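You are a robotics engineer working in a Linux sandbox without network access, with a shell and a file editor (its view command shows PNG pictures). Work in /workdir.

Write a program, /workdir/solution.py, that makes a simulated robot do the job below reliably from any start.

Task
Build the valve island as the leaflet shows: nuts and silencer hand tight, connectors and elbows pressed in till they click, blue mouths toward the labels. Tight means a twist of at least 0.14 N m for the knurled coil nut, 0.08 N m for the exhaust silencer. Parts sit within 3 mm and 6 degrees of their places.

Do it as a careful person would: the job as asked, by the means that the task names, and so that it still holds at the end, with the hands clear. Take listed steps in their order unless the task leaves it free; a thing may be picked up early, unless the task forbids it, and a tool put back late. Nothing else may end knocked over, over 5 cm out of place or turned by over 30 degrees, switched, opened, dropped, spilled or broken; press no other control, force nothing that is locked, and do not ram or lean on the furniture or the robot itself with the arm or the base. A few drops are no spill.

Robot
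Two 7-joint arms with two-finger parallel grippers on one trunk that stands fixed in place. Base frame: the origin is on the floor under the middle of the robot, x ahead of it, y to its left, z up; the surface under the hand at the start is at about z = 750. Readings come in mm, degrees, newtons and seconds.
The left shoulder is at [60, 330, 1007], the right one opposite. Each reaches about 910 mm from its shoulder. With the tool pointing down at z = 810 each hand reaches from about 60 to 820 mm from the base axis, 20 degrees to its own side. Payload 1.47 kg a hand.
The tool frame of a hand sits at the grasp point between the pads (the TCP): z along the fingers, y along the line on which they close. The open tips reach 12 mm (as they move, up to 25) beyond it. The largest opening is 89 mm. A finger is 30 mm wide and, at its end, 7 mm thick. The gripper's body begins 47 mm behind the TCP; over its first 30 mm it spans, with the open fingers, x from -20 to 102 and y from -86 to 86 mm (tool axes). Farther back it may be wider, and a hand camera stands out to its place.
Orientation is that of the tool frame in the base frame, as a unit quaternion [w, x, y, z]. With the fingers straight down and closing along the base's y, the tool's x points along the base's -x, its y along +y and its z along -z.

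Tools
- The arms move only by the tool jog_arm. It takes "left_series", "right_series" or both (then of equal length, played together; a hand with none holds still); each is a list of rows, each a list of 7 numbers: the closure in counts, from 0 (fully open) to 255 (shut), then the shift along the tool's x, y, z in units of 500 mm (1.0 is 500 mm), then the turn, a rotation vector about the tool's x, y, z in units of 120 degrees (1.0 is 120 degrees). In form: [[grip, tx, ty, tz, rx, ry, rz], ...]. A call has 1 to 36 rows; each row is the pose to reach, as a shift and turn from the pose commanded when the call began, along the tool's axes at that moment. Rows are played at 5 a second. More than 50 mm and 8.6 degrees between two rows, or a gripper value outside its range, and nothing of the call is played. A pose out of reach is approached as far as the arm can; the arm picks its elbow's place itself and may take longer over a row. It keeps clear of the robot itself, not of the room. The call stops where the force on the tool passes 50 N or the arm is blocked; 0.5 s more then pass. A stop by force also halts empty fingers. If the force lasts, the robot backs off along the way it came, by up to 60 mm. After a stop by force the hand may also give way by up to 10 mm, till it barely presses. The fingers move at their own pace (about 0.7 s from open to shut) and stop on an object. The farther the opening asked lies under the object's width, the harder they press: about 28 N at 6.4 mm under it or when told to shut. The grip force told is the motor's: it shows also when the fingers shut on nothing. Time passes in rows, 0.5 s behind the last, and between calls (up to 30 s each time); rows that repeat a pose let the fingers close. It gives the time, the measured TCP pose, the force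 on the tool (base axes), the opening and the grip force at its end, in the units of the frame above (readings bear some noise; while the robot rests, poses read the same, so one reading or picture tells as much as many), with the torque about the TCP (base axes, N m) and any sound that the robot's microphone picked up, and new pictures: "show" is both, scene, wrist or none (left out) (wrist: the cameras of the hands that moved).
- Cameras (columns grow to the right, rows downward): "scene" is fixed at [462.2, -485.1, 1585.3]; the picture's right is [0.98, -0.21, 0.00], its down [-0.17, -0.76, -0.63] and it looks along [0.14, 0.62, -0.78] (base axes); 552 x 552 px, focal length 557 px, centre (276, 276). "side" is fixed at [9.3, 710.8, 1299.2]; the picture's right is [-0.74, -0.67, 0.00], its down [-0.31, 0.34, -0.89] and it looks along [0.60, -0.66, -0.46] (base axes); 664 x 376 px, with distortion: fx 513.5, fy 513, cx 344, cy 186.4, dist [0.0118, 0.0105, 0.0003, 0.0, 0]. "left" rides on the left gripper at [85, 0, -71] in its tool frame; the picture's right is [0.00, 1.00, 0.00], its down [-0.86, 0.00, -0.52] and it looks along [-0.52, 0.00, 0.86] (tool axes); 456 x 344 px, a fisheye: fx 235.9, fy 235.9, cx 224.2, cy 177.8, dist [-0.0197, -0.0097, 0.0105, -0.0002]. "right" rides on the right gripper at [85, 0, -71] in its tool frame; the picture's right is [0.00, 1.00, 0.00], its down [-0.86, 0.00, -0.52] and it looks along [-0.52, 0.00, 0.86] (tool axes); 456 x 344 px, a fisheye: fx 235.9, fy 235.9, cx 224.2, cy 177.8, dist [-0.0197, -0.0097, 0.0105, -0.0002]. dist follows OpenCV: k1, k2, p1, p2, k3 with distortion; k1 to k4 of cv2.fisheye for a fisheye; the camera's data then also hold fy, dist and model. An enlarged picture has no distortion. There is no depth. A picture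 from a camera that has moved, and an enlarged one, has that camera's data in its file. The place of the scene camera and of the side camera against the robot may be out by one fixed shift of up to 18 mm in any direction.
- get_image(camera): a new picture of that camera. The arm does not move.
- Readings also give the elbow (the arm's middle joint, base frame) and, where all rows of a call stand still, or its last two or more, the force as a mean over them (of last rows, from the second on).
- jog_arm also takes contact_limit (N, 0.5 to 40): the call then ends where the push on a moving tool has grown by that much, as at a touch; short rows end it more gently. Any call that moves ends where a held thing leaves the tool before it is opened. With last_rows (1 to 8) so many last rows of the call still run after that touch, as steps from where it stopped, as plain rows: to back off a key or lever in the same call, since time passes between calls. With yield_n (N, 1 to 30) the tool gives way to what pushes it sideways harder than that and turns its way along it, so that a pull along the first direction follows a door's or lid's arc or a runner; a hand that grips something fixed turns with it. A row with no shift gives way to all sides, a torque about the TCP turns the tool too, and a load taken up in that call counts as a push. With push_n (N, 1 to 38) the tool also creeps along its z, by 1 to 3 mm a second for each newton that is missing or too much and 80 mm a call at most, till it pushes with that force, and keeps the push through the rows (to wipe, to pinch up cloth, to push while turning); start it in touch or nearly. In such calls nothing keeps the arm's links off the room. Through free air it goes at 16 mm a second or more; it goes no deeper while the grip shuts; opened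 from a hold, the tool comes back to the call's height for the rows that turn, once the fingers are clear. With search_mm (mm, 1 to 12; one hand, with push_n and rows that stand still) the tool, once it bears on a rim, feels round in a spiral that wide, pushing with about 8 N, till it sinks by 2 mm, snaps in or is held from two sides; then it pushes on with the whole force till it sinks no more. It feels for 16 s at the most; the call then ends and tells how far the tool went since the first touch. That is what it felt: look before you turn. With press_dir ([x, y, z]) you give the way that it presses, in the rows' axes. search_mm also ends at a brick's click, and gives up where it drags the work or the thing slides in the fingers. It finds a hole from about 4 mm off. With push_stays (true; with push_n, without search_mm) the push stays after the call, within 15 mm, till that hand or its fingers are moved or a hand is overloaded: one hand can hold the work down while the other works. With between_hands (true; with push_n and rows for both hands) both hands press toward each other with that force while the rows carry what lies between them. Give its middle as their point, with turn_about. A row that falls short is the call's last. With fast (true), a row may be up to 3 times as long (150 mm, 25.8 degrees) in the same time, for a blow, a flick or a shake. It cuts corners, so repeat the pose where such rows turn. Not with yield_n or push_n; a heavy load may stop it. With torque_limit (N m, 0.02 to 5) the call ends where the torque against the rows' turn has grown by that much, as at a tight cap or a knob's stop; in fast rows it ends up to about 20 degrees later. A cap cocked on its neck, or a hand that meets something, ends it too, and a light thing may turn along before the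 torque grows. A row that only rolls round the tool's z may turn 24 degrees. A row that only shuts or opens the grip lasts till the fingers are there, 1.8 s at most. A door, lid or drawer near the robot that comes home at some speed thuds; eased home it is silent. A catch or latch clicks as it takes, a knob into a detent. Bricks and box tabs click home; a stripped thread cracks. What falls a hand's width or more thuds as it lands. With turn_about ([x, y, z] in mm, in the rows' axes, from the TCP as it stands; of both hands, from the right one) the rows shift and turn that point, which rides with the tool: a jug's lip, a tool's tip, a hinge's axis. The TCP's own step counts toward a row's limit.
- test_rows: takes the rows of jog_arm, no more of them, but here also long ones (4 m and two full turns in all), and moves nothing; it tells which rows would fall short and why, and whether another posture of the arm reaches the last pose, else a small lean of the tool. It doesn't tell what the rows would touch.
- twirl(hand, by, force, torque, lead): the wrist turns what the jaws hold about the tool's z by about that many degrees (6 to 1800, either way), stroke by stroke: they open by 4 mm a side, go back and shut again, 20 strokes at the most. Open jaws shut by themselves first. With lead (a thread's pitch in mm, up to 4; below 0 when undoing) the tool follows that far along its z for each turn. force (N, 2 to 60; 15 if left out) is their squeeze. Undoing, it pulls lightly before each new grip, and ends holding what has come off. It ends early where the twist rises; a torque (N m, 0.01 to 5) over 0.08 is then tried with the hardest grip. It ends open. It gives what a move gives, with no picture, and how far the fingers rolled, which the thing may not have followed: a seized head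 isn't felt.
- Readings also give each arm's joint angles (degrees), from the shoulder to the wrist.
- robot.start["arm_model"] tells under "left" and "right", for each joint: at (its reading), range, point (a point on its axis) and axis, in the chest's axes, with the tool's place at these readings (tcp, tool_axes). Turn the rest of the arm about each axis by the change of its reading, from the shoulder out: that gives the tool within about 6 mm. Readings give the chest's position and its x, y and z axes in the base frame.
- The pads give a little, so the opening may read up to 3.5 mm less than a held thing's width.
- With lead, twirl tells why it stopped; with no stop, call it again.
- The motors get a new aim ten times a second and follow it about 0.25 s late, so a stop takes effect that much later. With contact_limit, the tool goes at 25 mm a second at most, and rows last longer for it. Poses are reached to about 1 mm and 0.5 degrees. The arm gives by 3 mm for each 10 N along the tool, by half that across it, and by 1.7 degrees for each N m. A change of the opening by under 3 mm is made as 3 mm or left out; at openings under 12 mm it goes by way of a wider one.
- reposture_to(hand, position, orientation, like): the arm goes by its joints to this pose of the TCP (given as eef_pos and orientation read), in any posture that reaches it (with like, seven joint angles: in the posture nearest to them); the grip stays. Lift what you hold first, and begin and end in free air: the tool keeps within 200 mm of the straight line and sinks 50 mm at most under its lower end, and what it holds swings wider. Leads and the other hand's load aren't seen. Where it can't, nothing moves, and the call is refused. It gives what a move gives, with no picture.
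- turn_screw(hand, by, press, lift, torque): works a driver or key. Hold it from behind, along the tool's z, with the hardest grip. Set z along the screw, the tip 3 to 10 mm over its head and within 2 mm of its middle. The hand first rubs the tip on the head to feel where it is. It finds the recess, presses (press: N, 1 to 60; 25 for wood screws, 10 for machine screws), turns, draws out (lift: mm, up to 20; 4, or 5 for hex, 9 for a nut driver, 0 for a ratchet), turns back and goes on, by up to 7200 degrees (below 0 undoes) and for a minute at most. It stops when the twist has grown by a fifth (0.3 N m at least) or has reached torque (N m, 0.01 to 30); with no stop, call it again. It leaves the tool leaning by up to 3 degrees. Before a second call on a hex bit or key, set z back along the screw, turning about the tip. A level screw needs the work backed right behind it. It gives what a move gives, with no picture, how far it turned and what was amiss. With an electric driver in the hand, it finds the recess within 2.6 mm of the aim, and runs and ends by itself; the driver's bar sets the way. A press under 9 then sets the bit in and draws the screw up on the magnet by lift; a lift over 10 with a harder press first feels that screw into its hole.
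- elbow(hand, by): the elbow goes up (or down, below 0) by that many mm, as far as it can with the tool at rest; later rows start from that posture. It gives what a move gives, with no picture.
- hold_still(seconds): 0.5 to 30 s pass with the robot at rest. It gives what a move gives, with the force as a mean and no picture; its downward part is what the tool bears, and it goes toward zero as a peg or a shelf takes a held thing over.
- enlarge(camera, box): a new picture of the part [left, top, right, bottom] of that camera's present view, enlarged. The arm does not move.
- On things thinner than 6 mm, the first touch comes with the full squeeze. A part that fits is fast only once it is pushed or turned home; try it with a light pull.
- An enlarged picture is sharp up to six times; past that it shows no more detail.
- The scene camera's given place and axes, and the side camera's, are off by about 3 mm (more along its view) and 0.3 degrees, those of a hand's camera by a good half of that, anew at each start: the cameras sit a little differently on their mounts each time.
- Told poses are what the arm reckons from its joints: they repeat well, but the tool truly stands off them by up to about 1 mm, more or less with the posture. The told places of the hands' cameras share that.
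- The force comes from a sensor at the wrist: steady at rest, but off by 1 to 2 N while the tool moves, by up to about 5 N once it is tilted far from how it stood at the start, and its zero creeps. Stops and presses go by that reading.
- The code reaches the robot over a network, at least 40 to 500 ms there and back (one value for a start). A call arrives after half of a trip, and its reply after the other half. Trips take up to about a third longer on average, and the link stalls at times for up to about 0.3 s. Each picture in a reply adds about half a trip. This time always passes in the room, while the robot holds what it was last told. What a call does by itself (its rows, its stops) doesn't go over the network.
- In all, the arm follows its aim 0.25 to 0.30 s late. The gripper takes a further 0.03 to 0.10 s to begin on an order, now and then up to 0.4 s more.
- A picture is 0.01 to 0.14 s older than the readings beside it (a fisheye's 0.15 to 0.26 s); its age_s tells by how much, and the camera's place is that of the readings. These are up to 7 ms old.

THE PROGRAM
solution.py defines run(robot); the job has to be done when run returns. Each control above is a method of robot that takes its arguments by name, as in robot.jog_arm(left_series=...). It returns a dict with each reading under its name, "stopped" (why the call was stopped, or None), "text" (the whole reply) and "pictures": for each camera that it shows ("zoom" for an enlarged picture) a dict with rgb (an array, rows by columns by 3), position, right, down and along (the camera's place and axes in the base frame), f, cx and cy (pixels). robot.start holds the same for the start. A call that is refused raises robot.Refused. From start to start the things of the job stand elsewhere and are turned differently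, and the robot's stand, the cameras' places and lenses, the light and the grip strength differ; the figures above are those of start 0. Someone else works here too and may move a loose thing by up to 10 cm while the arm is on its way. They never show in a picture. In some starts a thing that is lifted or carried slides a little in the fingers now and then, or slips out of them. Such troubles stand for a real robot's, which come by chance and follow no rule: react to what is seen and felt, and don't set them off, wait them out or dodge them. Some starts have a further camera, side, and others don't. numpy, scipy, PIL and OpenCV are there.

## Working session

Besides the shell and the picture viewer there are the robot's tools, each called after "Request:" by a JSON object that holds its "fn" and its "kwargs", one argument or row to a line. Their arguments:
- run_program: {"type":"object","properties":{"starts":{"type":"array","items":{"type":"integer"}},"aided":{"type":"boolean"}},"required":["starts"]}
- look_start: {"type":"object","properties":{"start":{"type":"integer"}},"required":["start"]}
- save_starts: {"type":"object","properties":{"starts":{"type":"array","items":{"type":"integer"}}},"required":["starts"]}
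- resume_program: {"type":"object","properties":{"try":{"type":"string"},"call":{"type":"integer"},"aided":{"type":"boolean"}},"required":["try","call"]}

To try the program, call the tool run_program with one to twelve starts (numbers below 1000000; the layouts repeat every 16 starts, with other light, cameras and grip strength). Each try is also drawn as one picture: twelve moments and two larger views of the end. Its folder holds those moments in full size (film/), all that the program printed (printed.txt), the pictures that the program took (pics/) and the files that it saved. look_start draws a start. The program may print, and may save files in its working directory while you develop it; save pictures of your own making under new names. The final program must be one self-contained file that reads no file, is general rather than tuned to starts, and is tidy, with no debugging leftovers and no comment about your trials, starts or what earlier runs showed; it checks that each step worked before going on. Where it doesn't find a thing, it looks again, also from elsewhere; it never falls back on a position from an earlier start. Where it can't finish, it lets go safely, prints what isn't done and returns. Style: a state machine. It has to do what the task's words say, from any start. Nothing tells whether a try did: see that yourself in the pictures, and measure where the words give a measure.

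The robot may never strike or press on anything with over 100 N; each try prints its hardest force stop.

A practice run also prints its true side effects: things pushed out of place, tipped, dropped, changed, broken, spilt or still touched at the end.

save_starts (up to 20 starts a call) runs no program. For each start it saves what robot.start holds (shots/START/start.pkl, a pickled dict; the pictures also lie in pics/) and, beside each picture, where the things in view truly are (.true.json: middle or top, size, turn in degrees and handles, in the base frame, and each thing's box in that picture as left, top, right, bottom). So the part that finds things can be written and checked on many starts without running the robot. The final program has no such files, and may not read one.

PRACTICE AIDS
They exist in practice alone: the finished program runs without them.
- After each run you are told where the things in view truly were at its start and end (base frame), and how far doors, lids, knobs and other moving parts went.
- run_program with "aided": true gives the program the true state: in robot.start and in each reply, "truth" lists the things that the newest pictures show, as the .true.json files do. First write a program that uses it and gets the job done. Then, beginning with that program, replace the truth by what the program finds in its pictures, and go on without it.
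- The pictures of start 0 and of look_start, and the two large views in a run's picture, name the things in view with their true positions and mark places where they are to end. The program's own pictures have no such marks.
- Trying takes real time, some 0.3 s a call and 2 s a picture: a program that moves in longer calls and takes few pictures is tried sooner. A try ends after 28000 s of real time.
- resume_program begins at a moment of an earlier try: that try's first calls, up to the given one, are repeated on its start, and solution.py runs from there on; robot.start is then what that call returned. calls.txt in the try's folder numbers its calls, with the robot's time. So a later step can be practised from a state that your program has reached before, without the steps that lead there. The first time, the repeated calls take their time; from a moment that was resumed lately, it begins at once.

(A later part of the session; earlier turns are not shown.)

```bash
cd /workdir && wc -l src/* && cat dev/mk.sh && cat src/a_geo.py src/b_shapes.py
```

```text
  112 src/a_geo.py
  240 src/b_shapes.py
  227 src/c_vision.py
  320 src/d_world.py
  143 src/e_arm.py
  346 src/f_plan.py
  486 src/g_job.py
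 1874 total
cd /workdir; cat src/*.py > solution.py; [ "$1" = clean ] || cat dev/spy.py >> solution.py; python3 -c "compile(open('solution.py').read(),'s','exec')"; wc -l solution.py
"""Builds the valve island: coils, nuts, silencer, connectors and elbows, in the leaflet's order.

Lengths are in mm, angles in degrees, forces in N. A pose is a 4 x 4 matrix.
"""
from dataclasses import dataclass, replace
from functools import cached_property, lru_cache
from itertools import compress, product

import cv2
import numpy as np
from scipy.spatial import ConvexHull
from scipy.spatial.transform import Rotation

# ------------------------------------------------------------------------------------------ frames

X, Y, Z = np.eye(3)
TABLE = 750.0
RANDOM = np.random.default_rng(0)


def shift(x=0.0, y=0.0, z=0.0):
    frame = np.eye(4)
    frame[:3, 3] = x, y, z
    return frame


def turn(vector):
    frame = np.eye(4)
    frame[:3, :3] = cv2.Rodrigues(np.radians(np.asarray(vector, float)))[0]
    return frame


def frame_of(x, y, z, origin=(0, 0, 0)):
    frame = shift(*origin)
    frame[:3, :3] = Rotation.from_matrix(np.c_[x, y, z]).as_matrix()
    return frame


def turn_vector(frame):
    return Rotation.from_matrix(frame[..., :3, :3]).as_rotvec(degrees=True)


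def yaw_of(frame):
    return np.degrees(np.arctan2(frame[1, 0] - frame[0, 1], frame[0, 0] + frame[1, 1]))


def carry(frame, points):
    """Points given in the frame, in the frame's parent; a stack of frames gives a stack of results."""
    origin = frame[:3, 3] if frame.ndim == 2 else frame[..., None, :3, 3]
    return np.asarray(points, float) @ np.swapaxes(frame[..., :3, :3], -1, -2) + origin


def norm(vectors):
    return np.linalg.norm(vectors, axis=-1)


def at_height(pose, z):
    return shift(z=z - pose[2, 3]) @ pose


def is_near(first, second, distance, angle):
    way = inv(first) @ second
    return norm(way[:3, 3]) < distance and norm(turn_vector(way)) < angle


inv = np.linalg.inv
DOWN = turn(180 * Y)


class Kinematics:
    """Forward and inverse kinematics of one arm, for many postures at once."""

    def __init__(self, start, hand):
        model = start["arm_model"][hand]
        chest = frame_of(*start["chest axes"], start["chest position"])
        self.at = np.array(model["at"])
        self.low, self.high = np.array(model["range"]).T
        self.points = carry(chest, model["point"])
        self.axes = np.array(model["axis"]) @ chest[:3, :3].T
        self.axes /= norm(self.axes)[:, None]
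        self.tool = chest @ frame_of(*model["tool_axes"], model["tcp"])
        self.twist = np.zeros((7, 4, 4))
        self.twist[:, :3, :3] = np.cross(self.axes[:, None], -np.eye(3))
        self.twist[:, :3, 3] = np.cross(self.points, self.axes)

    def forward(self, joints):
        """The tool's poses, and the points and axes of the seven joints."""
        angle = np.radians(np.atleast_2d(joints) - self.at)[..., None, None]
        links = np.eye(4) + np.sin(angle) * self.twist + (1 - np.cos(angle)) * (self.twist @ self.twist)
        for k in range(1, 7):
            links[:, k] = links[:, k - 1] @ links[:, k]
        axes = (links[..., :3, :3] @ self.axes[..., None])[..., 0]
        points = (links[..., :3, :3] @ self.points[..., None])[..., 0] + links[..., :3, 3]
        return links[:, 6] @ self.tool, points, axes

    def inverse(self, poses, seeds, upright, steps=16):
        """Postures for the tool's poses, on request with an upright elbow, and whether each gets there."""
        joints = np.array(seeds, float)
        for step in range(steps + 1):
            tool, points, axes = self.forward(joints)
            error = np.c_[(poses[:, :3, 3] - tool[:, :3, 3]) / 300, np.radians(turn_vector(poses @ inv(tool)))]
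            if step == steps:
                return joints, norm(error) < 2e-3
            columns = np.concatenate([np.cross(axes, tool[:, None, :3, 3] - points) / 300, axes], 2)
            rows = np.swapaxes(columns, 1, 2)
            wish = np.zeros_like(joints)
            if upright and step < steps - 5:
                wish[:, 2] = -0.3 * np.radians(joints[:, 2])
            rest = error[..., None] - rows @ wish[..., None]
            move = wish + (columns @ np.linalg.solve(rows @ columns + 1e-3 * np.eye(6), rest))[..., 0]
            joints += np.degrees(move * np.minimum(1, 0.6 / (abs(move).max(1, keepdims=True) + 1e-9)))
            joints[:, ::2] = (joints[:, ::2] + 180) % 360 - 180


# ------------------------------------------------------------------------------------------ shapes

GREEN, BLACK, WHITE, RED, BLUE, YELLOW, BROWN, METAL, ANY = range(9)


@dataclass(eq=False)
class Solid:
    """A convex piece of a thing. A mark has no body: it is a line drawn on a piece of the same colour."""
    colour: int
    points: np.ndarray
    planes: np.ndarray
    mark: bool = False

    def __post_init__(self):
        self.middle = (self.points.min(0) + self.points.max(0)) / 2
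        self.radius = 0 if self.mark else norm(self.points - self.middle).max()


def solid_round(colour, points, mark=False):
    planes = np.zeros((0, 4)) if mark else np.unique(ConvexHull(points).equations.round(5), axis=0)
    return Solid(colour, np.unique(points, axis=0), planes, mark)


def block(colour, x, y, z, bevel=0.0, mark=False):
    corners = np.array(list(product(x, y, z)), float)
    inward = np.sign(corners.mean(0) - corners) * bevel
    return solid_round(colour, np.concatenate([corners + inward * (1 - axis) for axis in (X, Y, Z)]), mark)


def rod(colour, profile, at=(0, 0, 0), axis=2, sides=20, mark=False):
    """A round or many-sided piece from (radius, height) pairs."""
    angle = np.arange(sides) * 2 * np.pi / sides
    rings = [np.c_[radius * np.cos(angle), radius * np.sin(angle), np.full(sides, height)] for radius, height in profile]
    return solid_round(colour, np.roll(np.concatenate(rings), axis + 1, 1) + at, mark)


def circle(colour, radius, at):
    return rod(colour, [(radius, 0)], at, mark=True)


def placed(solids, pose):
    back = inv(pose)
    return [Solid(solid.colour, carry(pose, solid.points), solid.planes @ back, solid.mark) for solid in solids]


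def cast(solids, origins, directions):
    """The colour that each ray meets first (the table's where it meets nothing), and how far along the ray."""
    origins = np.broadcast_to(origins, directions.shape)
    directions = directions / norm(directions)[:, None]
    colour, far = np.full(len(directions), GREEN), np.full(len(directions), np.inf)
    square, ahead = (origins ** 2).sum(1), (origins * directions).sum(1)
    for solid in solids:
        if solid.mark:
            continue
        middle, normals = solid.middle, solid.planes[:, :3].T
        miss = square - origins @ (2 * middle) + middle @ middle - (directions @ middle - ahead) ** 2
        rays = np.flatnonzero(miss < solid.radius ** 2)
        if len(rays):
            rate = (directions[rays] @ normals).astype(np.float32) + 1e-12
            cross = -(origins[rays] @ normals + solid.planes[:, 3]).astype(np.float32) / rate
            enter, leave = np.where(rate < 0, cross, 0).max(1), np.where(rate > 0, cross, np.inf).min(1)
            hit = (enter < leave) & (enter < far[rays])
            colour[rays[hit]], far[rays[hit]] = solid.colour, enter[hit]
    return colour, far


# The manifold's origin is at the foot of its first stem; x runs toward the exhaust, y away from the labels.
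PLATE_TOP = TABLE + 32
STATIONS = (0, 45, 90, 135)
EXHAUST = (181, -6)
MANIFOLD = [block(METAL, (-30, 206), (-52, 48), (-26, 0), 0.5), circle(METAL, 5.8, (*EXHAUST, 0)),
            block(METAL, (-29.9, 205.9), (-51.9, 47.9), (0, 0), mark=True)]
MANIFOLD += [solid for x in STATIONS for solid in (rod(METAL, [(4.3, 0), (4.3, 30)], (x, 0, 0)),
                                                   rod(YELLOW, [(4, 30), (4, 37.2), (3.2, 38)], (x, 0, 0)),
                                                   rod(YELLOW, [(7.5, 0), (7.5, 2.7), (7.2, 3)], (x, -32, 0)),
                                                   rod(ANY, [(4.2, 2.9), (4.2, 3.1)], (x, -32, 0)))]
MANIFOLD += [block(METAL, (x + fin - 1.2, x + fin + 1.2), (27.5, 41.5), (0, 4)) for x in STATIONS for fin in (-13, 13)]
FIXTURE = [block(BLACK, (-47, 223), (-69, 65), (-32, -26), 1)]
FIXTURE += [rod(ANY, [(6.5, -26), (6.5, -24)], (x, y, 0), sides=8) for x in (-38, 214) for y in (-60, 56)]
FIXTURE += [block(BROWN, x, y, (-26, -14)) for x, y in product([(-20, 0), (176, 196)], [(-60, -53), (49, 56)])]
FIXTURE += [block(BROWN, x, y, (-26, -14)) for x, y in product([(-38, -31), (207, 214)], [(-42, -22), (18, 38)])]

# The holder strip's origin is at the mouth of its first small hole.
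STRIP_TOP = TABLE + 22
SMALL_HOLES, LARGE_HOLE = (0, 42, 84, 126), 167.5
STRIP = [block(WHITE, (-21, 189), (-17, 17), (-22, 0), 1), block(ANY, (-37, 205), (-11, 11), (-22, -17)),
         block(WHITE, (-20.8, 188.8), (-16.8, 16.8), (0, 0), mark=True), circle(WHITE, 5.2, (LARGE_HOLE, 0, 0))]
STRIP += [circle(WHITE, 4.3, (x, 0, 0)) for x in SMALL_HOLES]


def leaflet_solid(width):
    """The leaflet is a tent; its origin is at the middle of its front foot line."""
    section = ((0, 0), (150, 255), (230, 0))
    return solid_round(ANY, np.array([(x, y, z) for x, z in section for y in (-width / 2, width / 2)]))


@dataclass(eq=False)
class Kind:
    """A kind of loose part, in its own frame: z points up and y away from the labels where it is fitted."""
    name: str
    solids: list
    rests: list           # the sides that may be up when it lies loose, the usual one first
    period: float         # it looks the same after this turn about z; 0 for a round part
    pinches: list         # across x, y and z: the middle between the pads and the width there
    hold: tuple           # for fitting it: the finger tips' y and z, and the side of y that the camera sees it best from
    seats: list           # where it belongs on the manifold
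    entry: float          # how far over its seat it meets the manifold
    bite: float           # it has gone in if it bears no higher than this over its seat
    leans: tuple = (0,)   # how far the hand may lean toward the labels as it fits it
    holes: tuple = ()     # the holes of the strip that keep it upright
    depth: float = 0.0    # how deep it stands in them
    sink: float = 0.0     # how far its foot is under the surface when a slanted grip lets go of it
    turns: float = 0.0    # the turns of its thread
    twist: float = 0.0    # the twist (N m) that it has to bear
    clicks: bool = False

    def __post_init__(self):
        self.points = np.concatenate([solid.points for solid in self.solids if not solid.mark])
        self.middle = (self.points.min(0) + self.points.max(0)) / 2
        self.radius = norm(self.points - self.middle).max()
        self.colours = sorted({solid.colour for solid in self.solids})
        self.shroud = [solid_round(ANY, solid.points + 2 * np.sign(solid.points - solid.middle))
                       for solid in self.solids if not solid.mark]

    @cached_property
    def skin(self):
        """Patches of the surface, round the middle: their places, their normals scaled by area, and their colours."""
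        solids = [solid for solid in self.solids if not solid.mark]
        points = RANDOM.uniform(self.points.min(0) - 1, self.points.max(0) + 1, (100000, 3))
        outside = [points @ solid.planes[:, :3].T + solid.planes[:, 3] for solid in solids]
        distances = np.array([values.max(1) for values in outside])
        faces = np.array([np.c_[solid.planes[values.argmax(1), :3], np.full(len(points), solid.colour)]
                          for solid, values in zip(solids, outside)])
        on = np.flatnonzero(abs(distances.min(0)) < 0.6)
        dots = np.c_[points[on] - self.middle, faces[distances.argmin(0)[on], on]]
        _, patch, counts = np.unique((dots * (*[4 / self.radius] * 3, 0.8, 0.8, 0.8, 1)).round(), axis=0,
                                     return_inverse=True, return_counts=True)
        sums = np.transpose([np.bincount(patch.ravel(), column) for column in dots.T])[counts > 5]
        counts = counts[counts > 5, None]
        return sums[:, :3] / counts, sums[:, 3:6] / len(on), (sums[:, 6:] / counts).astype(int).ravel()

    def resting(self, up):
        """The pose with this side up, its middle over the origin and its lowest point at height zero."""
        side = X if abs(up[0]) < 0.5 else Z
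        pose = inv(frame_of(side, np.cross(up, side), up)) @ shift(*-self.middle)
        return shift(z=-carry(pose, self.points)[:, 2].min()) @ pose


COIL = Kind(
    "coil",
    [block(BLACK, (-11, 11), (-15.2, 15.2), (0, 30), 0.8), block(BLACK, (-11, 11), (14, 45), (0, 12), 0.8),
     block(YELLOW, (-5.5, 5.5), (24, 38.3), (12, 20), 0.4), block(WHITE, (-8.5, 8.5), (-15.25, -15.1), (9, 21)),
     circle(BLACK, 4.8, (0, 0, 30)), circle(BLACK, 4.8, (0, 0, 0)),
     block(BLACK, (-10.8, 10.8), (-15, 15), (30, 30), mark=True)],
    rests=[Z, X, -X, Y, -Z], period=360, pinches=[((0, 3, 14), 22), ((0, 15, 8), 60), ((0, 0, 15), 30)],
    hold=(0, 10, 1), seats=[(x, 0, 0) for x in STATIONS], entry=38, bite=1.5)
NUT = Kind(
    "nut",
    [rod(RED, [(9.8, 2), (10.15, 2.4), (10.15, 12.6), (9.8, 13)]), rod(RED, [(7, 0), (7, 2)]),
     *(circle(RED, radius, z * Z) for radius, z in ((5, 13), (10, 13), (5, 0), (7, 0), (10, 2)))],
    rests=[Z, X, -Z], period=0, pinches=[((0, 0, 6.5), 21), ((0, 0, 6.5), 21), ((0, 0, 6.5), 13)],
    hold=(0, 2, 1), seats=[(x, 0, 30) for x in STATIONS], entry=8, bite=7.4, sink=-7, turns=6, twist=0.14)
SILENCER = Kind(
    "silencer",
    [rod(BROWN, [(8, 12.8), (8, 37), (7, 39)]), rod(YELLOW, [(7.7, 7.3), (7.7, 12.8)]),
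     rod(YELLOW, [(4, 0), (4.8, 0.8), (4.8, 7.3)]), circle(BROWN, 7, (0, 0, 39))],
    rests=[X, -Z, Z], period=0, pinches=[((0, 0, 24), 16), ((0, 0, 24), 16), ((0, 0, 19.5), 39)],
    hold=(0, 18, 1), seats=[(*EXHAUST, -7.3)], entry=7.3, bite=5.8, holes=(LARGE_HOLE,), depth=7.3, sink=7.3,
    turns=3, twist=0.08)
CONNECTOR = Kind(
    "connector",
    [block(WHITE, (-11, 11), (-13.4, 13.4), (0, 22), 1.2), block(WHITE, (-10.2, 10.2), (-13.4, 13.4), (0, 3), 0.2),
     rod(BLACK, [(5.7, 22), (6.3, 26), (5.2, 27)], sides=6),
     *(block(YELLOW, (-4.5, 4.5), (y - 1.6, y + 1.6), (21.9, 22.1)) for y in (-10, 10)),
     block(WHITE, (-6, 6), (-7.5, 7.5), (0, 0), mark=True)],
    rests=[X, Z, Y, -Z], period=180, pinches=[((0, 0, 12), 22), ((0, 0, 12), 27), ((0, 0, 13.5), 27)],
    hold=(3, 6, 1), seats=[(x, 31, 12) for x in STATIONS], entry=8, bite=7.3, clicks=True)
ELBOW = Kind(
    "elbow",
    [rod(BLACK, [(6.9, 16.5), (6.9, 37.1), (4.5, 40)]), rod(BLACK, [(3.1, 0), (3.9, 0.8), (3.9, 16.5)]),
     rod(BLACK, [(6.7, -18), (6.7, 0)], (0, 0, 32), axis=1), circle(BLACK, 4.5, (0, 0, 40)),
     rod(BLUE, [(6.3, -22), (7.1, -21), (7.1, -19), (6.3, -18)], (0, 0, 32), axis=1),
     rod(BLACK, [(2.9, -22.05), (2.9, -21.9)], (0, 0, 32), axis=1)],
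    rests=[X, -X, Y], period=360, pinches=[((0, -4, 30), 14), ((0, -7.6, 32), 28.7), ((0, 0, 20), 40)],
    hold=(-3, 22, -1), seats=[(x, -32, -13) for x in STATIONS], entry=16, bite=4, leans=(0, 9),
    holes=SMALL_HOLES, depth=16, sink=7, clicks=True)
KINDS = (COIL, NUT, SILENCER, CONNECTOR, ELBOW)


@dataclass(eq=False)
class Part:
    kind: Kind
    pose: np.ndarray
    lodged: bool = False  # it doesn't lie level on the table or stand in the strip

    @property
    def middle(self):
        return carry(self.pose, self.kind.middle)

    @property
    def solids(self):
        return placed(self.kind.solids, self.pose)

    @property
    def level(self):
        return abs(self.pose[2, :3]).max() > 0.9999

    @property
    def up(self):
        """The side that is nearest to being up."""
        axis = abs(self.pose[2, :3]).argmax()
        return np.eye(3)[axis] * np.sign(self.pose[2, axis])


def finger_tip(opening):
    """How far the finger tips stand out beyond the tool point."""
    return np.sqrt(55 ** 2 - (opening / 2 - 9) ** 2) - 30.04


def finger_boxes(opening):
    """Plate, rounded tip, rib, knuckle and link of both fingers, as x, y and z ranges in the tool's frame."""
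    pad, tip = opening / 2, finger_tip(opening)
    boxes = [((-16, 16), (pad, pad + 7), (tip - 39, tip - 2.8)),
             ((-13.2, 13.2), (pad, pad + 7), (tip - 2.8, tip)),
             ((-8, 8), (pad + 7, pad + 13.5), (tip - 39, tip - 8.5)),
             ((-15, 15), (pad - 1, pad + 19), (tip - 58, tip - 39)),
             ((-15, 15), (pad, 53 + 0.74 * pad), (-62, tip - 48))]
    return boxes + [(x, (-y[1], -y[0]), z) for x, y, z in boxes]


# The shut fingers' ends as their camera sees them: the plates, the ribs, and the part that isn't looked at.
SHUT_FINGERS = placed([block(BLACK, (-15, 14), (-6.25, 6.25), (-25, 0.3)), block(BLACK, (-8, 8), (-13, 13), (-25, -11.5)),
                       block(ANY, (-60, 16), (-40, 40), (-60, -24))], shift(z=finger_tip(0)))

# The gripper's body, its flange, the camera with its strut, and the box on the other side.
HAND_BOXES = [((-21, 27), (-52, 52), (-160, -45)), ((-40, 40), (-58, 58), (-190, -150)),
              ((70, 106), (-13, 13), (-94, -64)), ((27, 80), (-10, 10), (-125, -85)),
              ((-53, -21), (-20, 20), (-115, -79))]
```

```bash
cd /workdir && cat src/c_vision.py
```

```text
# ------------------------------------------------------------------------------------------ vision

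# For each colour: log red/green, log blue/green and log brightness against the table, then their spreads.
PALETTE = np.array([[0.0, 0.0, 0.0, 0.08, 0.07, 0.35],
                    [0.35, 0.1, -1.0, 0.18, 0.13, 0.3],
                    [0.47, 0.1, 0.5, 0.1, 0.1, 0.4],
                    [1.6, 0.1, -0.2, 0.4, 0.2, 0.4],
                    [-0.3, 0.7, -0.2, 0.3, 0.25, 0.4],
                    [0.65, -0.9, 0.0, 0.15, 0.3, 0.5],
                    [0.95, -0.5, 0.0, 0.2, 0.25, 0.4]], np.float32)


class View:
    """An undistorted picture of a hand's camera, with the likelihood of each colour in it."""

    def __init__(self, picture, tool, opening, camera):
        self.told = frame_of(picture["right"], picture["down"], picture["along"], picture["position"])
        self.tool, self.camera = tool, camera
        self.focal, self.centre = picture["f"], np.array([picture["cx"], picture["cy"]]) - 0.5
        self.size = np.array(picture["rgb"].shape[1::-1])
        self.rgb = cv2.GaussianBlur(picture["rgb"].astype(np.float32), (0, 0), 0.8)
        self.gripper = placed([block(ANY, *box) for box in finger_boxes(opening) + HAND_BOXES[:1]], tool)
        self.colours = self.classify()

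    def features(self):
        red, green, blue = np.moveaxis(np.log(self.rgb + 8), 2, 0)
        features = np.dstack([red - green, blue - green, np.log(self.rgb.mean(2) + 8)])
        table = (abs(features[..., :2] - self.camera.table[:2]) < 0.16).all(2) & (features[..., 2] > 4)
        if table.mean() > 0.15:
            self.camera.table = np.median(features[table], axis=0)
        return features - self.camera.table

    def classify(self):
        """Metal is the bluish share of what is white."""
        features = self.features()
        likelihood = np.dstack([(1 + (((features - row[:3]) / row[3:]) ** 2).sum(2) / 6) ** -4.5 / row[3:].prod()
                                for row in PALETTE])
        likelihood /= likelihood.sum(2, keepdims=True)
        bluish = 0.5 + 0.5 * np.tanh((cv2.GaussianBlur(features[..., 1] - features[..., 0], (0, 0), 1) + 0.405) / 0.03)
        return np.dstack([likelihood, likelihood[..., WHITE] * bluish])

    def frame(self, correction=None):
        correction = self.camera.correction if correction is None else correction
        return self.tool @ correction @ inv(self.tool) @ self.told

    @property
    def eye(self):
        return self.frame()[:3, 3]

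    def project(self, points, correction=None):
        local = carry(inv(self.frame(correction)), points)
        return local[..., :2] / np.maximum(local[..., 2:], 1) * self.focal + self.centre

    def rays(self, pixels):
        return np.c_[(pixels - self.centre) / self.focal, np.ones(len(pixels))] @ self.frame()[:3, :3].T

    def lattice(self, step):
        return np.stack(np.meshgrid(*(np.arange(0.0, size, step) for size in self.size)), -1)

    def inside(self, pixels, margin=0):
        return ((pixels >= margin) & (pixels <= self.size - 1 - margin)).all(-1)


def sample(image, pixels):
    """The image's values at a table of pixels."""
    pixels = pixels.astype(np.float32)
    return np.dstack([cv2.remap(np.ascontiguousarray(image[..., k:k + 4]), pixels[..., 0], pixels[..., 1],
                                cv2.INTER_LINEAR, borderMode=cv2.BORDER_REPLICATE)
                      for k in range(0, image.shape[2], 4)])


def gains(seen, expected):
    """For each colour, how much better than the expected one it explains what is seen."""
    seen = np.concatenate([seen, np.zeros_like(seen[..., :1])], -1)
    explained = np.take_along_axis(seen, expected[..., None], -1)
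    gain = seen + 0.25 * (1 - seen[..., [GREEN]]) * (expected == GREEN)[..., None] - explained - 0.1
    gain[expected == ANY] = gain[..., ANY] = gain[..., GREEN] = 0
    gain[..., WHITE] -= seen[..., METAL] * (expected == METAL)
    gain[..., METAL] = gain[..., WHITE]
    return gain.astype(np.float32)


def round_brush(radius):
    return cv2.getStructuringElement(cv2.MORPH_ELLIPSE, (2 * round(radius) + 1,) * 2)


def grid(centre, half, step):
    steps = np.arange(-int(half / step), int(half / step) + 1) * step
    return np.stack(np.meshgrid(steps, steps, [0], indexing="ij"), -1)[:, :, 0] + centre


def best_match(solids, poses, eye, gain, points, half):
    """Slides each pose's look over a level grid of gains; gives the best pose, its gain and its area."""
    step, centre = points[1, 0, 0] - points[0, 0, 0], points[len(points) // 2, points.shape[1] // 2]
    window = grid(centre, half, step)
    back = inv(np.array(poses))
    eyes = carry(back, [eye])
    directions = carry(back, window.reshape(-1, 3)) - eyes
    looks = cast(solids, np.broadcast_to(eyes, directions.shape).reshape(-1, 3), directions.reshape(-1, 3))[0]
    colours = sorted({solid.colour for solid in solids} - {ANY})
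    best = None
    for pose, look in zip(poses, looks.reshape(len(poses), *window.shape[:2])):
        score = sum(cv2.matchTemplate(np.ascontiguousarray(gain[..., colour]), (look == colour).astype(np.float32),
                                      cv2.TM_CCORR) for colour in colours) * step ** 2
        if best is None or score.max() > best[1]:
            move = (np.array(np.unravel_index(score.argmax(), score.shape)) - np.array(score.shape) // 2) * step
            best = shift(*move) @ pose, score.max(), np.isin(look, colours).sum() * step ** 2
    return best


def outline(view, solids, others, spacing=4):
    """Points on the solids' visible outlines, their outward normals in the picture, and the colours on both sides."""
    pieces = []
    for solid in solids:
        pixels = view.project(solid.points)
        hull = cv2.convexHull(pixels.astype(np.float32), returnPoints=False)[:, 0]
        hull = np.r_[hull, hull[0]]
        sides = np.diff(pixels[hull], axis=0)
        ends = np.r_[0, np.cumsum(norm(sides))]
        stops = np.arange(spacing / 2, min(ends[-1], 8000), spacing)
        sides = sides[np.searchsorted(ends, stops) - 1]
        pieces.append((np.stack([np.interp(stops, ends, values) for values in solid.points[hull].T], 1),
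                       sides[:, ::-1] * (1, -1) / norm(sides)[:, None],
                       np.full(len(stops), solid.colour), np.full(len(stops), solid.mark)))
    points, normals, inner, mark = map(np.concatenate, zip(*pieces))
    pixels, scene = view.project(points), solids + others + view.gripper
    within, (outer, far), beyond = (cast(scene, view.eye, view.rays(pixels + normals * step)) for step in (-2, 1.5, 5))
    keep = ((far > norm(points - view.eye) - 2) & (within[0] == inner) & ((outer == inner) == mark) & (beyond[0] == outer)
            & (inner != ANY) & (outer != ANY) & view.inside(pixels, 5))
    return points[keep], normals[keep], inner[keep], outer[keep]


def find_edges(view, pixels, normals, inner, outer, reach):
    """How far along each normal the picture has the edge, and how clear it is (0 to 1)."""
    offsets = np.arange(-reach - 3, reach + 3.1, 0.5)
    lines = pixels[:, None] + normals[:, None] * offsets[:, None]
    along = normals[:, None, ::-1] * (1, -1)
    profile = sum(sample(view.rgb, lines + along * aside) for aside in (-1.5, 0, 1.5)) / 3
    slope = norm(profile[:, 2:] - profile[:, :-2])[:, 5:-5]
    rows, offsets = np.arange(len(pixels)), offsets[6:-6]
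    colours = sample(view.colours, lines)
    inside, outside = colours[rows, :, inner], colours[rows, :, outer]
    change = np.maximum(inside[:, :-12] - inside[:, 12:], outside[:, 12:] - outside[:, :-12])
    agrees = np.where((inner == outer)[:, None], np.maximum(inside[:, :-12], inside[:, 12:]), change).clip(0.15, 1)
    peak = np.pad((slope[:, 1:-1] >= slope[:, :-2]) & (slope[:, 1:-1] >= slope[:, 2:]), ((0, 0), (1, 1)))
    clarity = peak * agrees * slope ** 2 / (slope ** 2 + 16)
    best = (clarity * slope ** 0.25 * np.exp(-0.5 * (offsets / reach) ** 2))[:, 1:-1].argmax(1) + 1
    before, at, after = slope[rows, best - 1], slope[rows, best], slope[rows, best + 1]
    fine = np.clip(0.5 * (before - after) / np.minimum(before - 2 * at + after, -1e-6), -1, 1)
    return offsets[best] + 0.5 * fine, clarity[rows, best]


def nudge(values):
    return shift(*values[:3]) @ turn(values[3:])


def fit(solids, pose, views, others, spread, about=None, reaches=(4, 2.5, 1.5, 1), camera_spread=(0,) * 6):
    """Moves the pose until the solids' outlines lie on the pictures' edges.

    The spreads tell how far it may be off along and around the axes of the frame `about`; with a camera
    spread the camera's correction is fitted too. Gives the pose and the share of outline that found its edge.
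    """
    about = shift(*pose[:3, 3]) if about is None else about
    spread = np.r_[spread, camera_spread]
    free = np.flatnonzero(spread)
    values, correction = np.zeros(12), views[0].camera.correction

    def moved(values):
        return about @ nudge(values[:6]) @ inv(about) @ pose

    def misses(values, marks):
        corrected = correction @ nudge(values[6:]) if any(camera_spread) else None
        return np.concatenate([((view.project(carry(moved(values), points), corrected) - edges) * normals).sum(1) * scale
                               for view, points, edges, normals, scale in marks])

    for reach in reaches:
        marks, clarity = [], []
        for view in views:
            points, normals, inner, outer = outline(view, placed(solids, moved(values)), others)
            if len(points) > 5:
                pixels = view.project(points)
                scale = carry(inv(view.frame()), points)[:, 2] / view.focal
                offsets, clear = find_edges(view, pixels, normals, inner, outer, max(3, round(reach / scale.mean())))
                marks.append((view, carry(inv(moved(values)), points), pixels + normals * offsets[:, None], normals, scale))
                clarity.append(clear)
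        if not marks:
            return moved(values), 0.0
        clarity = np.concatenate(clarity)
        tolerance = max(0.25, reach / 4)
        miss = misses(values, marks)
        slopes = np.stack([(misses(values + 0.01 * np.eye(12)[k], marks) - miss) / 0.01 for k in free], 1)
        change = np.zeros(len(free))
        for _ in range(8):
            weight = clarity / (tolerance ** 2 + (miss + slopes @ change) ** 2) * min(1, 60 * len(marks) / len(miss))
            stiffness = 1 / (spread[free] ** 2 + 0.25 * (values[free] + change) ** 2)
            change = -np.linalg.solve((slopes.T * weight) @ slopes + np.diag(stiffness),
                                      (slopes.T * weight) @ miss + stiffness * values[free])
        values[free] += change
        if any(camera_spread):
            views[0].camera.correction = correction @ nudge(values[6:])
    pixel = np.concatenate([mark[4] for mark in marks])
    return moved(values), float(np.mean(clarity * (abs(miss + slopes @ change) < np.maximum(0.6, 1.2 * pixel))))


def best_fit(fits):
    return max(fits, key=lambda found: found[1])


class Clue:
    """What a picture shows beyond the known things."""

    def __init__(self, view, known):
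        pixels = view.lattice(2)
        expected, far = cast(known + view.gripper, view.eye, view.rays(pixels.reshape(-1, 2)))
        self.view, self.far = view, far.reshape(pixels.shape[:2])
        self.gain = gains(sample(view.colours, pixels), expected.reshape(self.far.shape))
        size = view.focal / 200
        self.broad = cv2.GaussianBlur(cv2.morphologyEx(self.gain, cv2.MORPH_OPEN, round_brush(size)), (0, 0), size).clip(0)

    def at(self, points, colours, broad=False):
        """The gains of these colours at the points, if asked only those of broad patches; none where out of sight."""
        pixels = self.view.project(points)
        column, row = np.moveaxis(np.clip(pixels + 1, 0, self.view.size - 1).astype(int) // 2, -1, 0)
        in_sight = self.view.inside(pixels) & (norm(points - self.view.eye) < self.far[row, column] + 2)
        return (self.broad if broad else self.gain)[row, column, colours] * in_sight
```

```bash
cd /workdir && cat src/d_world.py
```

```text
# ------------------------------------------------------------------------------------------ the work place

CELL = 2.0
CORNER = np.array([100.0, -700.0])
CELLS = np.stack(np.meshgrid(np.arange(100, 1100, CELL), np.arange(-700, 700, CELL), [TABLE], indexing="ij"), -1)[:, :, 0]
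LEVEL, TILTED = (2, 2, 0, 0, 0, 6), (1, 1, 1, 5, 5, 5)   # how far a guess at a part's pose may be off


def cells_of(points):
    cells = np.rint((points[..., :2] - CORNER) / CELL).astype(int)
    return np.clip(cells[..., 0], 0, CELLS.shape[0] - 1), np.clip(cells[..., 1], 0, CELLS.shape[1] - 1)


def raise_over(heights, solids):
    """Raises a height map to the tops of the solids."""
    for solid in solids:
        (left, near), (right, far) = np.transpose(cells_of(np.array([solid.points.min(0), solid.points.max(0)])))
        patch = heights[left:right + 1, near:far + 1]
        above = CELLS[left:right + 1, near:far + 1].reshape(-1, 3) + 1000 * Z
        drop = cast([solid], above, np.tile(-Z, (len(above), 1)))[1]
        np.maximum(patch, (TABLE + 1000 - drop).reshape(patch.shape), out=patch, casting="unsafe")
    return heights


def yaws(period, step):
    return [turn(angle * Z) for angle in np.arange(0, max(period, 1), step)]


def likely_parts(kind, seed, clues, heights):
    """Parts near the seed, level and tilted, that lie low and cover the most of the clues; found by hill climbing."""
    points, normals, colours = kind.skin
    heights = cv2.erode(heights, round_brush(1))

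    def scores(poses):
        spots = carry(poses, points)
        facing = [(clue.view.eye - seed) / norm(clue.view.eye - seed) @ poses[:, :3, :3] @ normals.T for clue in clues]
        covered = np.mean([clue.at(spots, colours) * area.clip(0) for clue, area in zip(clues, facing)], 0).sum(1)
        sunk = (heights[cells_of(spots)] - spots[..., 2]).clip(0, 3).mean(1)
        return covered - 0.15 * sunk - 0.002 * poses[:, 2, 3]

    def jiggled(poses, count, spread):
        poses = np.repeat(poses, count, 0)
        steps = RANDOM.normal(0, spread, (len(poses), 6))
        poses[:, :3, :3] = Rotation.from_rotvec(steps[:, 3:], degrees=True).as_matrix() @ poses[:, :3, :3]
        poses[:, :3, 3] += steps[:, :3]
        return poses

    def climb(start, climbers, freedom):
        poses = jiggled([start], 60 * climbers, np.repeat((kind.radius / 3, 180), 3) * freedom)
        poses = poses[scores(poses).argsort()[-climbers:]]
        for size in np.geomspace(1.3, 0.12, 16):
            broods = jiggled(poses, 16, np.repeat((3, 15), 3) * size * freedom).reshape(-1, 16, 4, 4)
            broods[:, 0] = poses
            poses = broods[np.arange(climbers), scores(broods.reshape(-1, 4, 4)).reshape(-1, 16).argmax(1)]
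        return poses[scores(poses).argsort()[::-1]] @ shift(*-kind.middle)

    floor = np.percentile(heights[cells_of(grid(seed, 4, 2))], 30)
    level = [climb(shift(*seed[:2], floor) @ kind.resting(up) @ shift(*kind.middle), 5, (1, 1, 0, 0, 0, 1))[0]
             for up in kind.rests]
    tilted = []
    for pose in climb(shift(*seed), 40, 1):
        if not kind.period:
            pose = pose @ turn(np.degrees(np.arctan2(pose[2, 1], pose[2, 0])) * Z)
        if not any(is_near(pose, other, np.inf, 28) for other in tilted):
            tilted.append(pose)
    return [Part(kind, pose, floor > TABLE) for pose in level] + [Part(kind, pose, True) for pose in tilted[:8]]


@dataclass(eq=False)
class Slot:
    """A part's place on the manifold."""
    kind: Kind
    seat: np.ndarray
    filled: bool = False


class World:
    """What is known of the table: the fixed things, the loose parts and the fitted ones."""

    def __init__(self):
        self.manifold = self.fixture = self.strip = self.table = self.clutter = None
        self.leaflet, self.loose = [], []
        self.riddles = []   # the places of things that a single picture didn't make out
        self.slots = [Slot(kind, shift(*seat)) for kind in KINDS for seat in kind.seats]
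        self.ground = np.full(CELLS.shape[:2], TABLE + 200, np.float32)

    @property
    def middle(self):
        return carry(self.manifold, 88 * X)

    def island(self, without=None):
        """The manifold with what is fitted to it, in its own frame."""
        return MANIFOLD + [solid for slot in self.slots if slot.filled and slot is not without
                           for solid in placed(slot.kind.solids, slot.seat)]

    def fixed_solids(self, without=None):
        return placed(self.island(without), self.manifold) + self.surroundings()

    def surroundings(self):
        return placed(FIXTURE, self.fixture) + placed(STRIP, self.strip) + self.leaflet

    def loose_solids(self, without=None):
        return [solid for part in self.loose if part is not without for solid in part.solids]

    def heights(self, without=None):
        fitted = self.island()[len(MANIFOLD):]
        return raise_over(self.ground.copy(), (fitted and placed(fitted, self.manifold)) + self.loose_solids(without))

    def map_out(self, views):
        """Finds the manifold, the strip, the leaflet and the table's edges; tells whether they were all there."""
        total, weights = np.zeros((*CELLS.shape[:2], ANY), np.float32), np.zeros(CELLS.shape[:2], np.float32)
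        for view in views:
            pixels = view.project(CELLS)
            weight = np.clip(np.minimum(pixels, view.size - pixels).min(2), 0, None) ** 3
            total += sample(view.colours, pixels) * weight[..., None]
            weights += weight
        seen = total / (weights[..., None] + 1e-9)
        bulky = cv2.morphologyEx(np.uint8(seen[..., GREEN] < 0.5), cv2.MORPH_OPEN, round_brush(30 / CELL))
        self.fixture = self.manifold = self.locate(MANIFOLD + FIXTURE, PLATE_TOP, 360, seen, weights == 0, views)
        if self.manifold is None:
            return False
        level = np.full(CELLS.shape[:2], TABLE, np.float32)
        covered = cv2.dilate(np.uint8(raise_over(level.copy(), placed(FIXTURE, self.fixture)) > TABLE), round_brush(3))
        self.strip = self.locate(STRIP, STRIP_TOP, 180, seen, (bulky | covered) > 0, views)
        if self.strip is None:
            return False
        near_fixture = cv2.dilate(covered, round_brush(50 / CELL)) > 0
        bulky[near_fixture] = 0
        behind_front_edge = np.cumsum(bulky == 0, axis=0) * CELL > 20
        self.table = behind_front_edge & (abs(CELLS[..., 1]) < 640) & (CELLS[..., 0] < 900)
        self.table &= cv2.dilate(bulky, round_brush(12 / CELL)) == 0
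        self.find_leaflet(bulky & (seen[..., WHITE] > 0.5) & (CELLS[..., 0] > self.manifold[0, 3]))
        sloped = cv2.dilate(np.uint8(raise_over(level.copy(), self.leaflet) > TABLE), round_brush(4)) > 0
        level[(bulky > 0) & (weights > 0) & behind_front_edge & ~sloped & (seen[..., WHITE] < 0.5)] = TABLE + 220
        self.clutter = level
        self.settle()
        return True

    def settle(self):
        self.ground = raise_over(self.clutter.copy(), placed(MANIFOLD, self.manifold) + self.surroundings())

    def is_on_manifold(self, part):
        x, y, z = carry(inv(self.manifold), part.middle)
        return -40 < x < 216 and -62 < y < 58 and z > 0

    @staticmethod
    def locate(solids, top, period, seen, hidden, views):
        """The pose of a fixed thing: roughly from the map of colours, then from its edges in the pictures."""
        gain = gains(seen, np.where(hidden, ANY, GREEN))[::2, ::2]
        points = CELLS[::2, ::2]
        centre = points[len(points) // 2, points.shape[1] // 2]
        corners = np.concatenate([solid.points for solid in solids])
        middle = (corners.min(0) + corners.max(0)) / 2 * (1, 1, 0)
        poses = [shift(*centre[:2], top) @ yaw @ shift(*-middle) for yaw in yaws(period, 5)]
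        pose, score, area = best_match(solids, poses, centre + 1e4 * Z, gain, points, norm(corners - middle).max())
        near = [view for view in views if view.inside(view.project(carry(pose, middle)), -60)]
        if score < 0.4 * area or not near:
            return None
        pose, support = fit(solids, pose, near, [], (8, 8, 0, 0, 0, 4), shift(*carry(pose, middle)), (14, 10, 6, 4, 2.5))
        return pose if support > 0.2 else None

    def find_leaflet(self, white):
        count, labels, stats, _ = cv2.connectedComponentsWithStats(np.uint8(white))
        if count < 2 or stats[1:, cv2.CC_STAT_AREA].max() * CELL ** 2 < 8000:
            return
        sheet = labels == 1 + stats[1:, cv2.CC_STAT_AREA].argmax()
        columns = np.flatnonzero(sheet.any(0))
        front = CELLS[sheet.argmax(0)[columns], columns]
        lines = []
        for yaw in np.arange(-45, 45, 0.5):
            ahead, across = carry(turn(-yaw * Z), front)[:, :2].T
            on_line = abs(ahead - np.percentile(ahead, 25)) < 4
            lines.append((on_line.sum(), yaw, ahead[on_line].mean(), across[on_line].min(), across[on_line].max()))
        _, yaw, ahead, right, left = max(lines)
        pose = turn(yaw * Z) @ shift(ahead - 4, (left + right) / 2, TABLE)
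        self.leaflet = placed([leaflet_solid(left - right + 70)], pose)

    def chart(self, view, centre, half, step, known):
        """A level grid of points with the gains that the picture gives there against the known things."""
        points = grid(centre, half, step)
        rays = points.reshape(-1, 3) - view.eye
        expected, far = cast(known + view.gripper, view.eye, rays)
        in_front = far < norm(rays) * (1 - 10 / (view.eye[2] - centre[2]))
        pixels = view.project(points)
        expected = np.where(in_front | ~view.inside(pixels).ravel(), ANY, expected).reshape(pixels.shape[:2])
        return points, gains(sample(view.colours, pixels), expected)

    def support(self, view, part, known):
        """How well the picture bears the part out (about 1 at best), its area in sight, and its whole area."""
        step = part.kind.radius / 22
        points, gain = self.chart(view, part.middle, part.kind.radius * 1.3, step, known)
        look = cast(part.solids, view.eye, points.reshape(-1, 3) - view.eye)[0]
        values = gain.reshape(len(look), -1)[np.arange(len(look)), look][np.isin(look, part.kind.colours)]
        in_sight = np.count_nonzero(values)
        return values.sum() / max(in_sight, 1), in_sight * step ** 2, len(values) * step ** 2

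    def rests(self, kind, view, pixel):
        """The heights on which a part seen at this pixel may rest, each with the sides that may be up."""
        ray = view.rays(pixel[None])[0]
        for floor, sides in [(TABLE, kind.rests)] + [(STRIP_TOP - kind.depth, [Z])] * bool(kind.holes):
            spot = view.eye + ray * (floor + 10 + (floor > TABLE) * kind.depth - view.eye[2]) / ray[2]
            if floor == TABLE or (abs(self.ground[cells_of(grid(spot, 24, 4))] - STRIP_TOP) < 1).any():
                yield floor, sides, spot

    def may_rest(self, part, floor):
        if floor > TABLE:
            return any(norm((carry(self.strip, x * X) - part.pose[:3, 3])[:2]) < 5 for x in part.kind.holes)
        return self.ground[cells_of(grid(part.middle, 4, 2))].min() < TABLE + 7 and self.table[cells_of(part.middle)]

    def identify(self, view, pixel, kinds, known, reach=16):
        """The part that best explains what is seen round the pixel, or None."""
        guesses = []
        for kind in kinds:
            half, step = kind.radius * 1.25, max(1.2, kind.radius / 15)
            for floor, rests, spot in self.rests(kind, view, pixel):
                points, gain = self.chart(view, spot, half + reach, step, known)
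                for up in rests:
                    poses = [shift(*spot[:2], floor) @ yaw @ kind.resting(up)
                             for yaw in yaws(kind.period if abs(up[2]) else 360, 15)]
                    pose, score, area = best_match(kind.solids, poses, view.eye, gain, points, half)
                    if score > 0.35 * area and self.may_rest(Part(kind, pose), floor):
                        guesses.append((score, up is rests[0] or abs(up @ rests[0]) > 0.5 > abs(up[2]), Part(kind, pose)))
        best = max((guess[0] for guess in guesses), default=0)
        part = self.best_of([(part, 1.25 if usual else 1) for score, usual, part in guesses if score > 0.7 * best],
                            [view], known)
        return part if part and view.inside(view.project(carry(part.pose, part.kind.points)), -2).all() else None

    def judge(self, part, views, known):
        """Fits the part to the pictures; gives how much of them it explains, and the share of its edges found."""
        part.pose, edges = fit(part.kind.solids, part.pose, views, known, LEVEL if part.level else TILTED,
                               shift(*part.middle))
        supports, in_sight, _ = np.transpose([self.support(view, part, known) for view in views])
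        gain = supports @ in_sight
        return gain * (0.5 + edges) * (gain > 0.4 * in_sight.sum() > 40), edges

    def best_of(self, guesses, views, known, least_edges=0.0):
        """The best of these pairs of a part and the favour that it gets, or None if the pictures bear none out."""
        best, most = None, 0
        for part, favour in guesses:
            merit, edges = self.judge(part, views, known)
            if merit * favour > most and edges >= least_edges:
                best, most = part, merit * favour
        return best

    def update(self, view):
        """Corrects or drops the loose parts that should be in the picture, and adds those that it shows besides."""
        fixed = self.fixed_solids()
        for part in [part for part in self.loose if view.inside(view.project(part.middle))]:
            others = fixed + self.loose_solids(part)
            support, in_sight, area = self.support(view, part, others)
            if in_sight > 0.6 * area and support < 0.3:
                self.loose.remove(part)
            elif in_sight > 0.8 * area and self.judge(part, [view], others)[1] < 0.7 and not part.lodged:
                part.pose = (self.identify(view, view.project(part.middle), [part.kind], others) or part).pose
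        pixels = view.lattice(3)
        rays = view.rays(pixels.reshape(-1, 2))
        seen = sample(view.colours, pixels)
        spots = view.eye + rays * ((TABLE + 10 - view.eye[2]) / np.minimum(rays[:, 2:], -0.05))
        spots = spots.reshape(*pixels.shape[:2], 3)
        area = abs(np.cross(*np.gradient(spots, axis=(0, 1)))[..., 2])
        known = fixed + self.loose_solids()
        expected = cast(known + view.gripper, view.eye, rays)[0].reshape(area.shape)
        odd = np.uint8((gains(seen, expected).max(2) > 0.5) & self.table[cells_of(spots)] & (area < 60))
        brush = round_brush(max(1, 2.2 / np.sqrt(np.median(area))))
        for _ in range(24):
            odd = cv2.morphologyEx(odd, cv2.MORPH_OPEN, brush)
            if not odd.any():
                break
            depth = cv2.distanceTransform(odd, cv2.DIST_L2, 3)
            peak = np.unravel_index(depth.argmax(), odd.shape)
            labels = cv2.connectedComponents(odd)[1]
            blob = (labels == labels[peak]) & (norm(spots - spots[peak]) < 35)
            amount = (seen * area[..., None])[blob].sum(0)[:METAL]
            kinds = [kind for kind in KINDS if amount[kind.solids[0].colour] > max(60, 0.25 * amount.sum())]
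            whole = view.inside(pixels[blob], 4).all()
            part = self.identify(view, pixels[blob].mean(0), kinds, known) if whole else None
            if part:
                self.loose = [other for other in self.loose if norm(other.middle - part.middle) > 14] + [part]
                known = fixed + self.loose_solids()
                blob = (cast(part.solids, view.eye, rays)[0] != GREEN).reshape(odd.shape)
                blob[peak] = True
            elif whole and kinds and (depth[peak] - 0.5) ** 2 * area[peak] > 20:
                self.riddles.append(spots[peak])
            odd[blob] = 0

    def examine(self, views, centre):
        """Finds the parts round the centre, however they lie, from pictures taken from several sides."""
        for view in views:
            self.update(view)
        self.riddles = [spot for spot in self.riddles if norm(spot - centre) > 140]
        fixed = self.fixed_solids()
        for part in list(self.loose):
            showing = [view for view in views if view.inside(view.project(part.middle), 20)]
            if len(showing) > 1 and abs(part.middle - centre).max() < 140:
                merit, edges = self.judge(part, showing, fixed + self.loose_solids(part))
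                if part.lodged or not merit or edges < 0.6:
                    self.loose.remove(part)
        spots = np.concatenate([grid((*centre[:2], z), 150, 3).reshape(-1, 3) for z in TABLE + np.arange(8, 80, 4)])
        spots = spots[self.table[cells_of(spots)]]
        colours, clues = [BLACK, WHITE, RED, BROWN], None
        for _ in range(12):
            if not clues:
                known, heights = fixed + self.loose_solids(), self.heights()
                clues = [Clue(view, known) for view in views]
                over = spots[:, 2] - heights[cells_of(spots)]
                evidence = np.mean([clue.at(spots[:, None], colours, broad=True) for clue in clues], 0)
                evidence *= np.where(over > 0, 1 - abs(over - 10) / 100, 0)[:, None]
            if evidence.max() < 0.35:
                break
            spot, colour = np.unravel_index(evidence.argmax(), evidence.shape)
            guesses = [(part, 1.1 if part.level else 1) for kind in KINDS if kind.solids[0].colour == colours[colour]
                       for part in likely_parts(kind, spots[spot], clues, heights)]
            part = self.best_of(guesses, views, known, least_edges=0.35)
            if part:
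                self.loose.append(part)
                clues = None
            apart = norm(spots - spots[spot]) > 15
            spots, evidence = spots[apart], evidence[apart]
```

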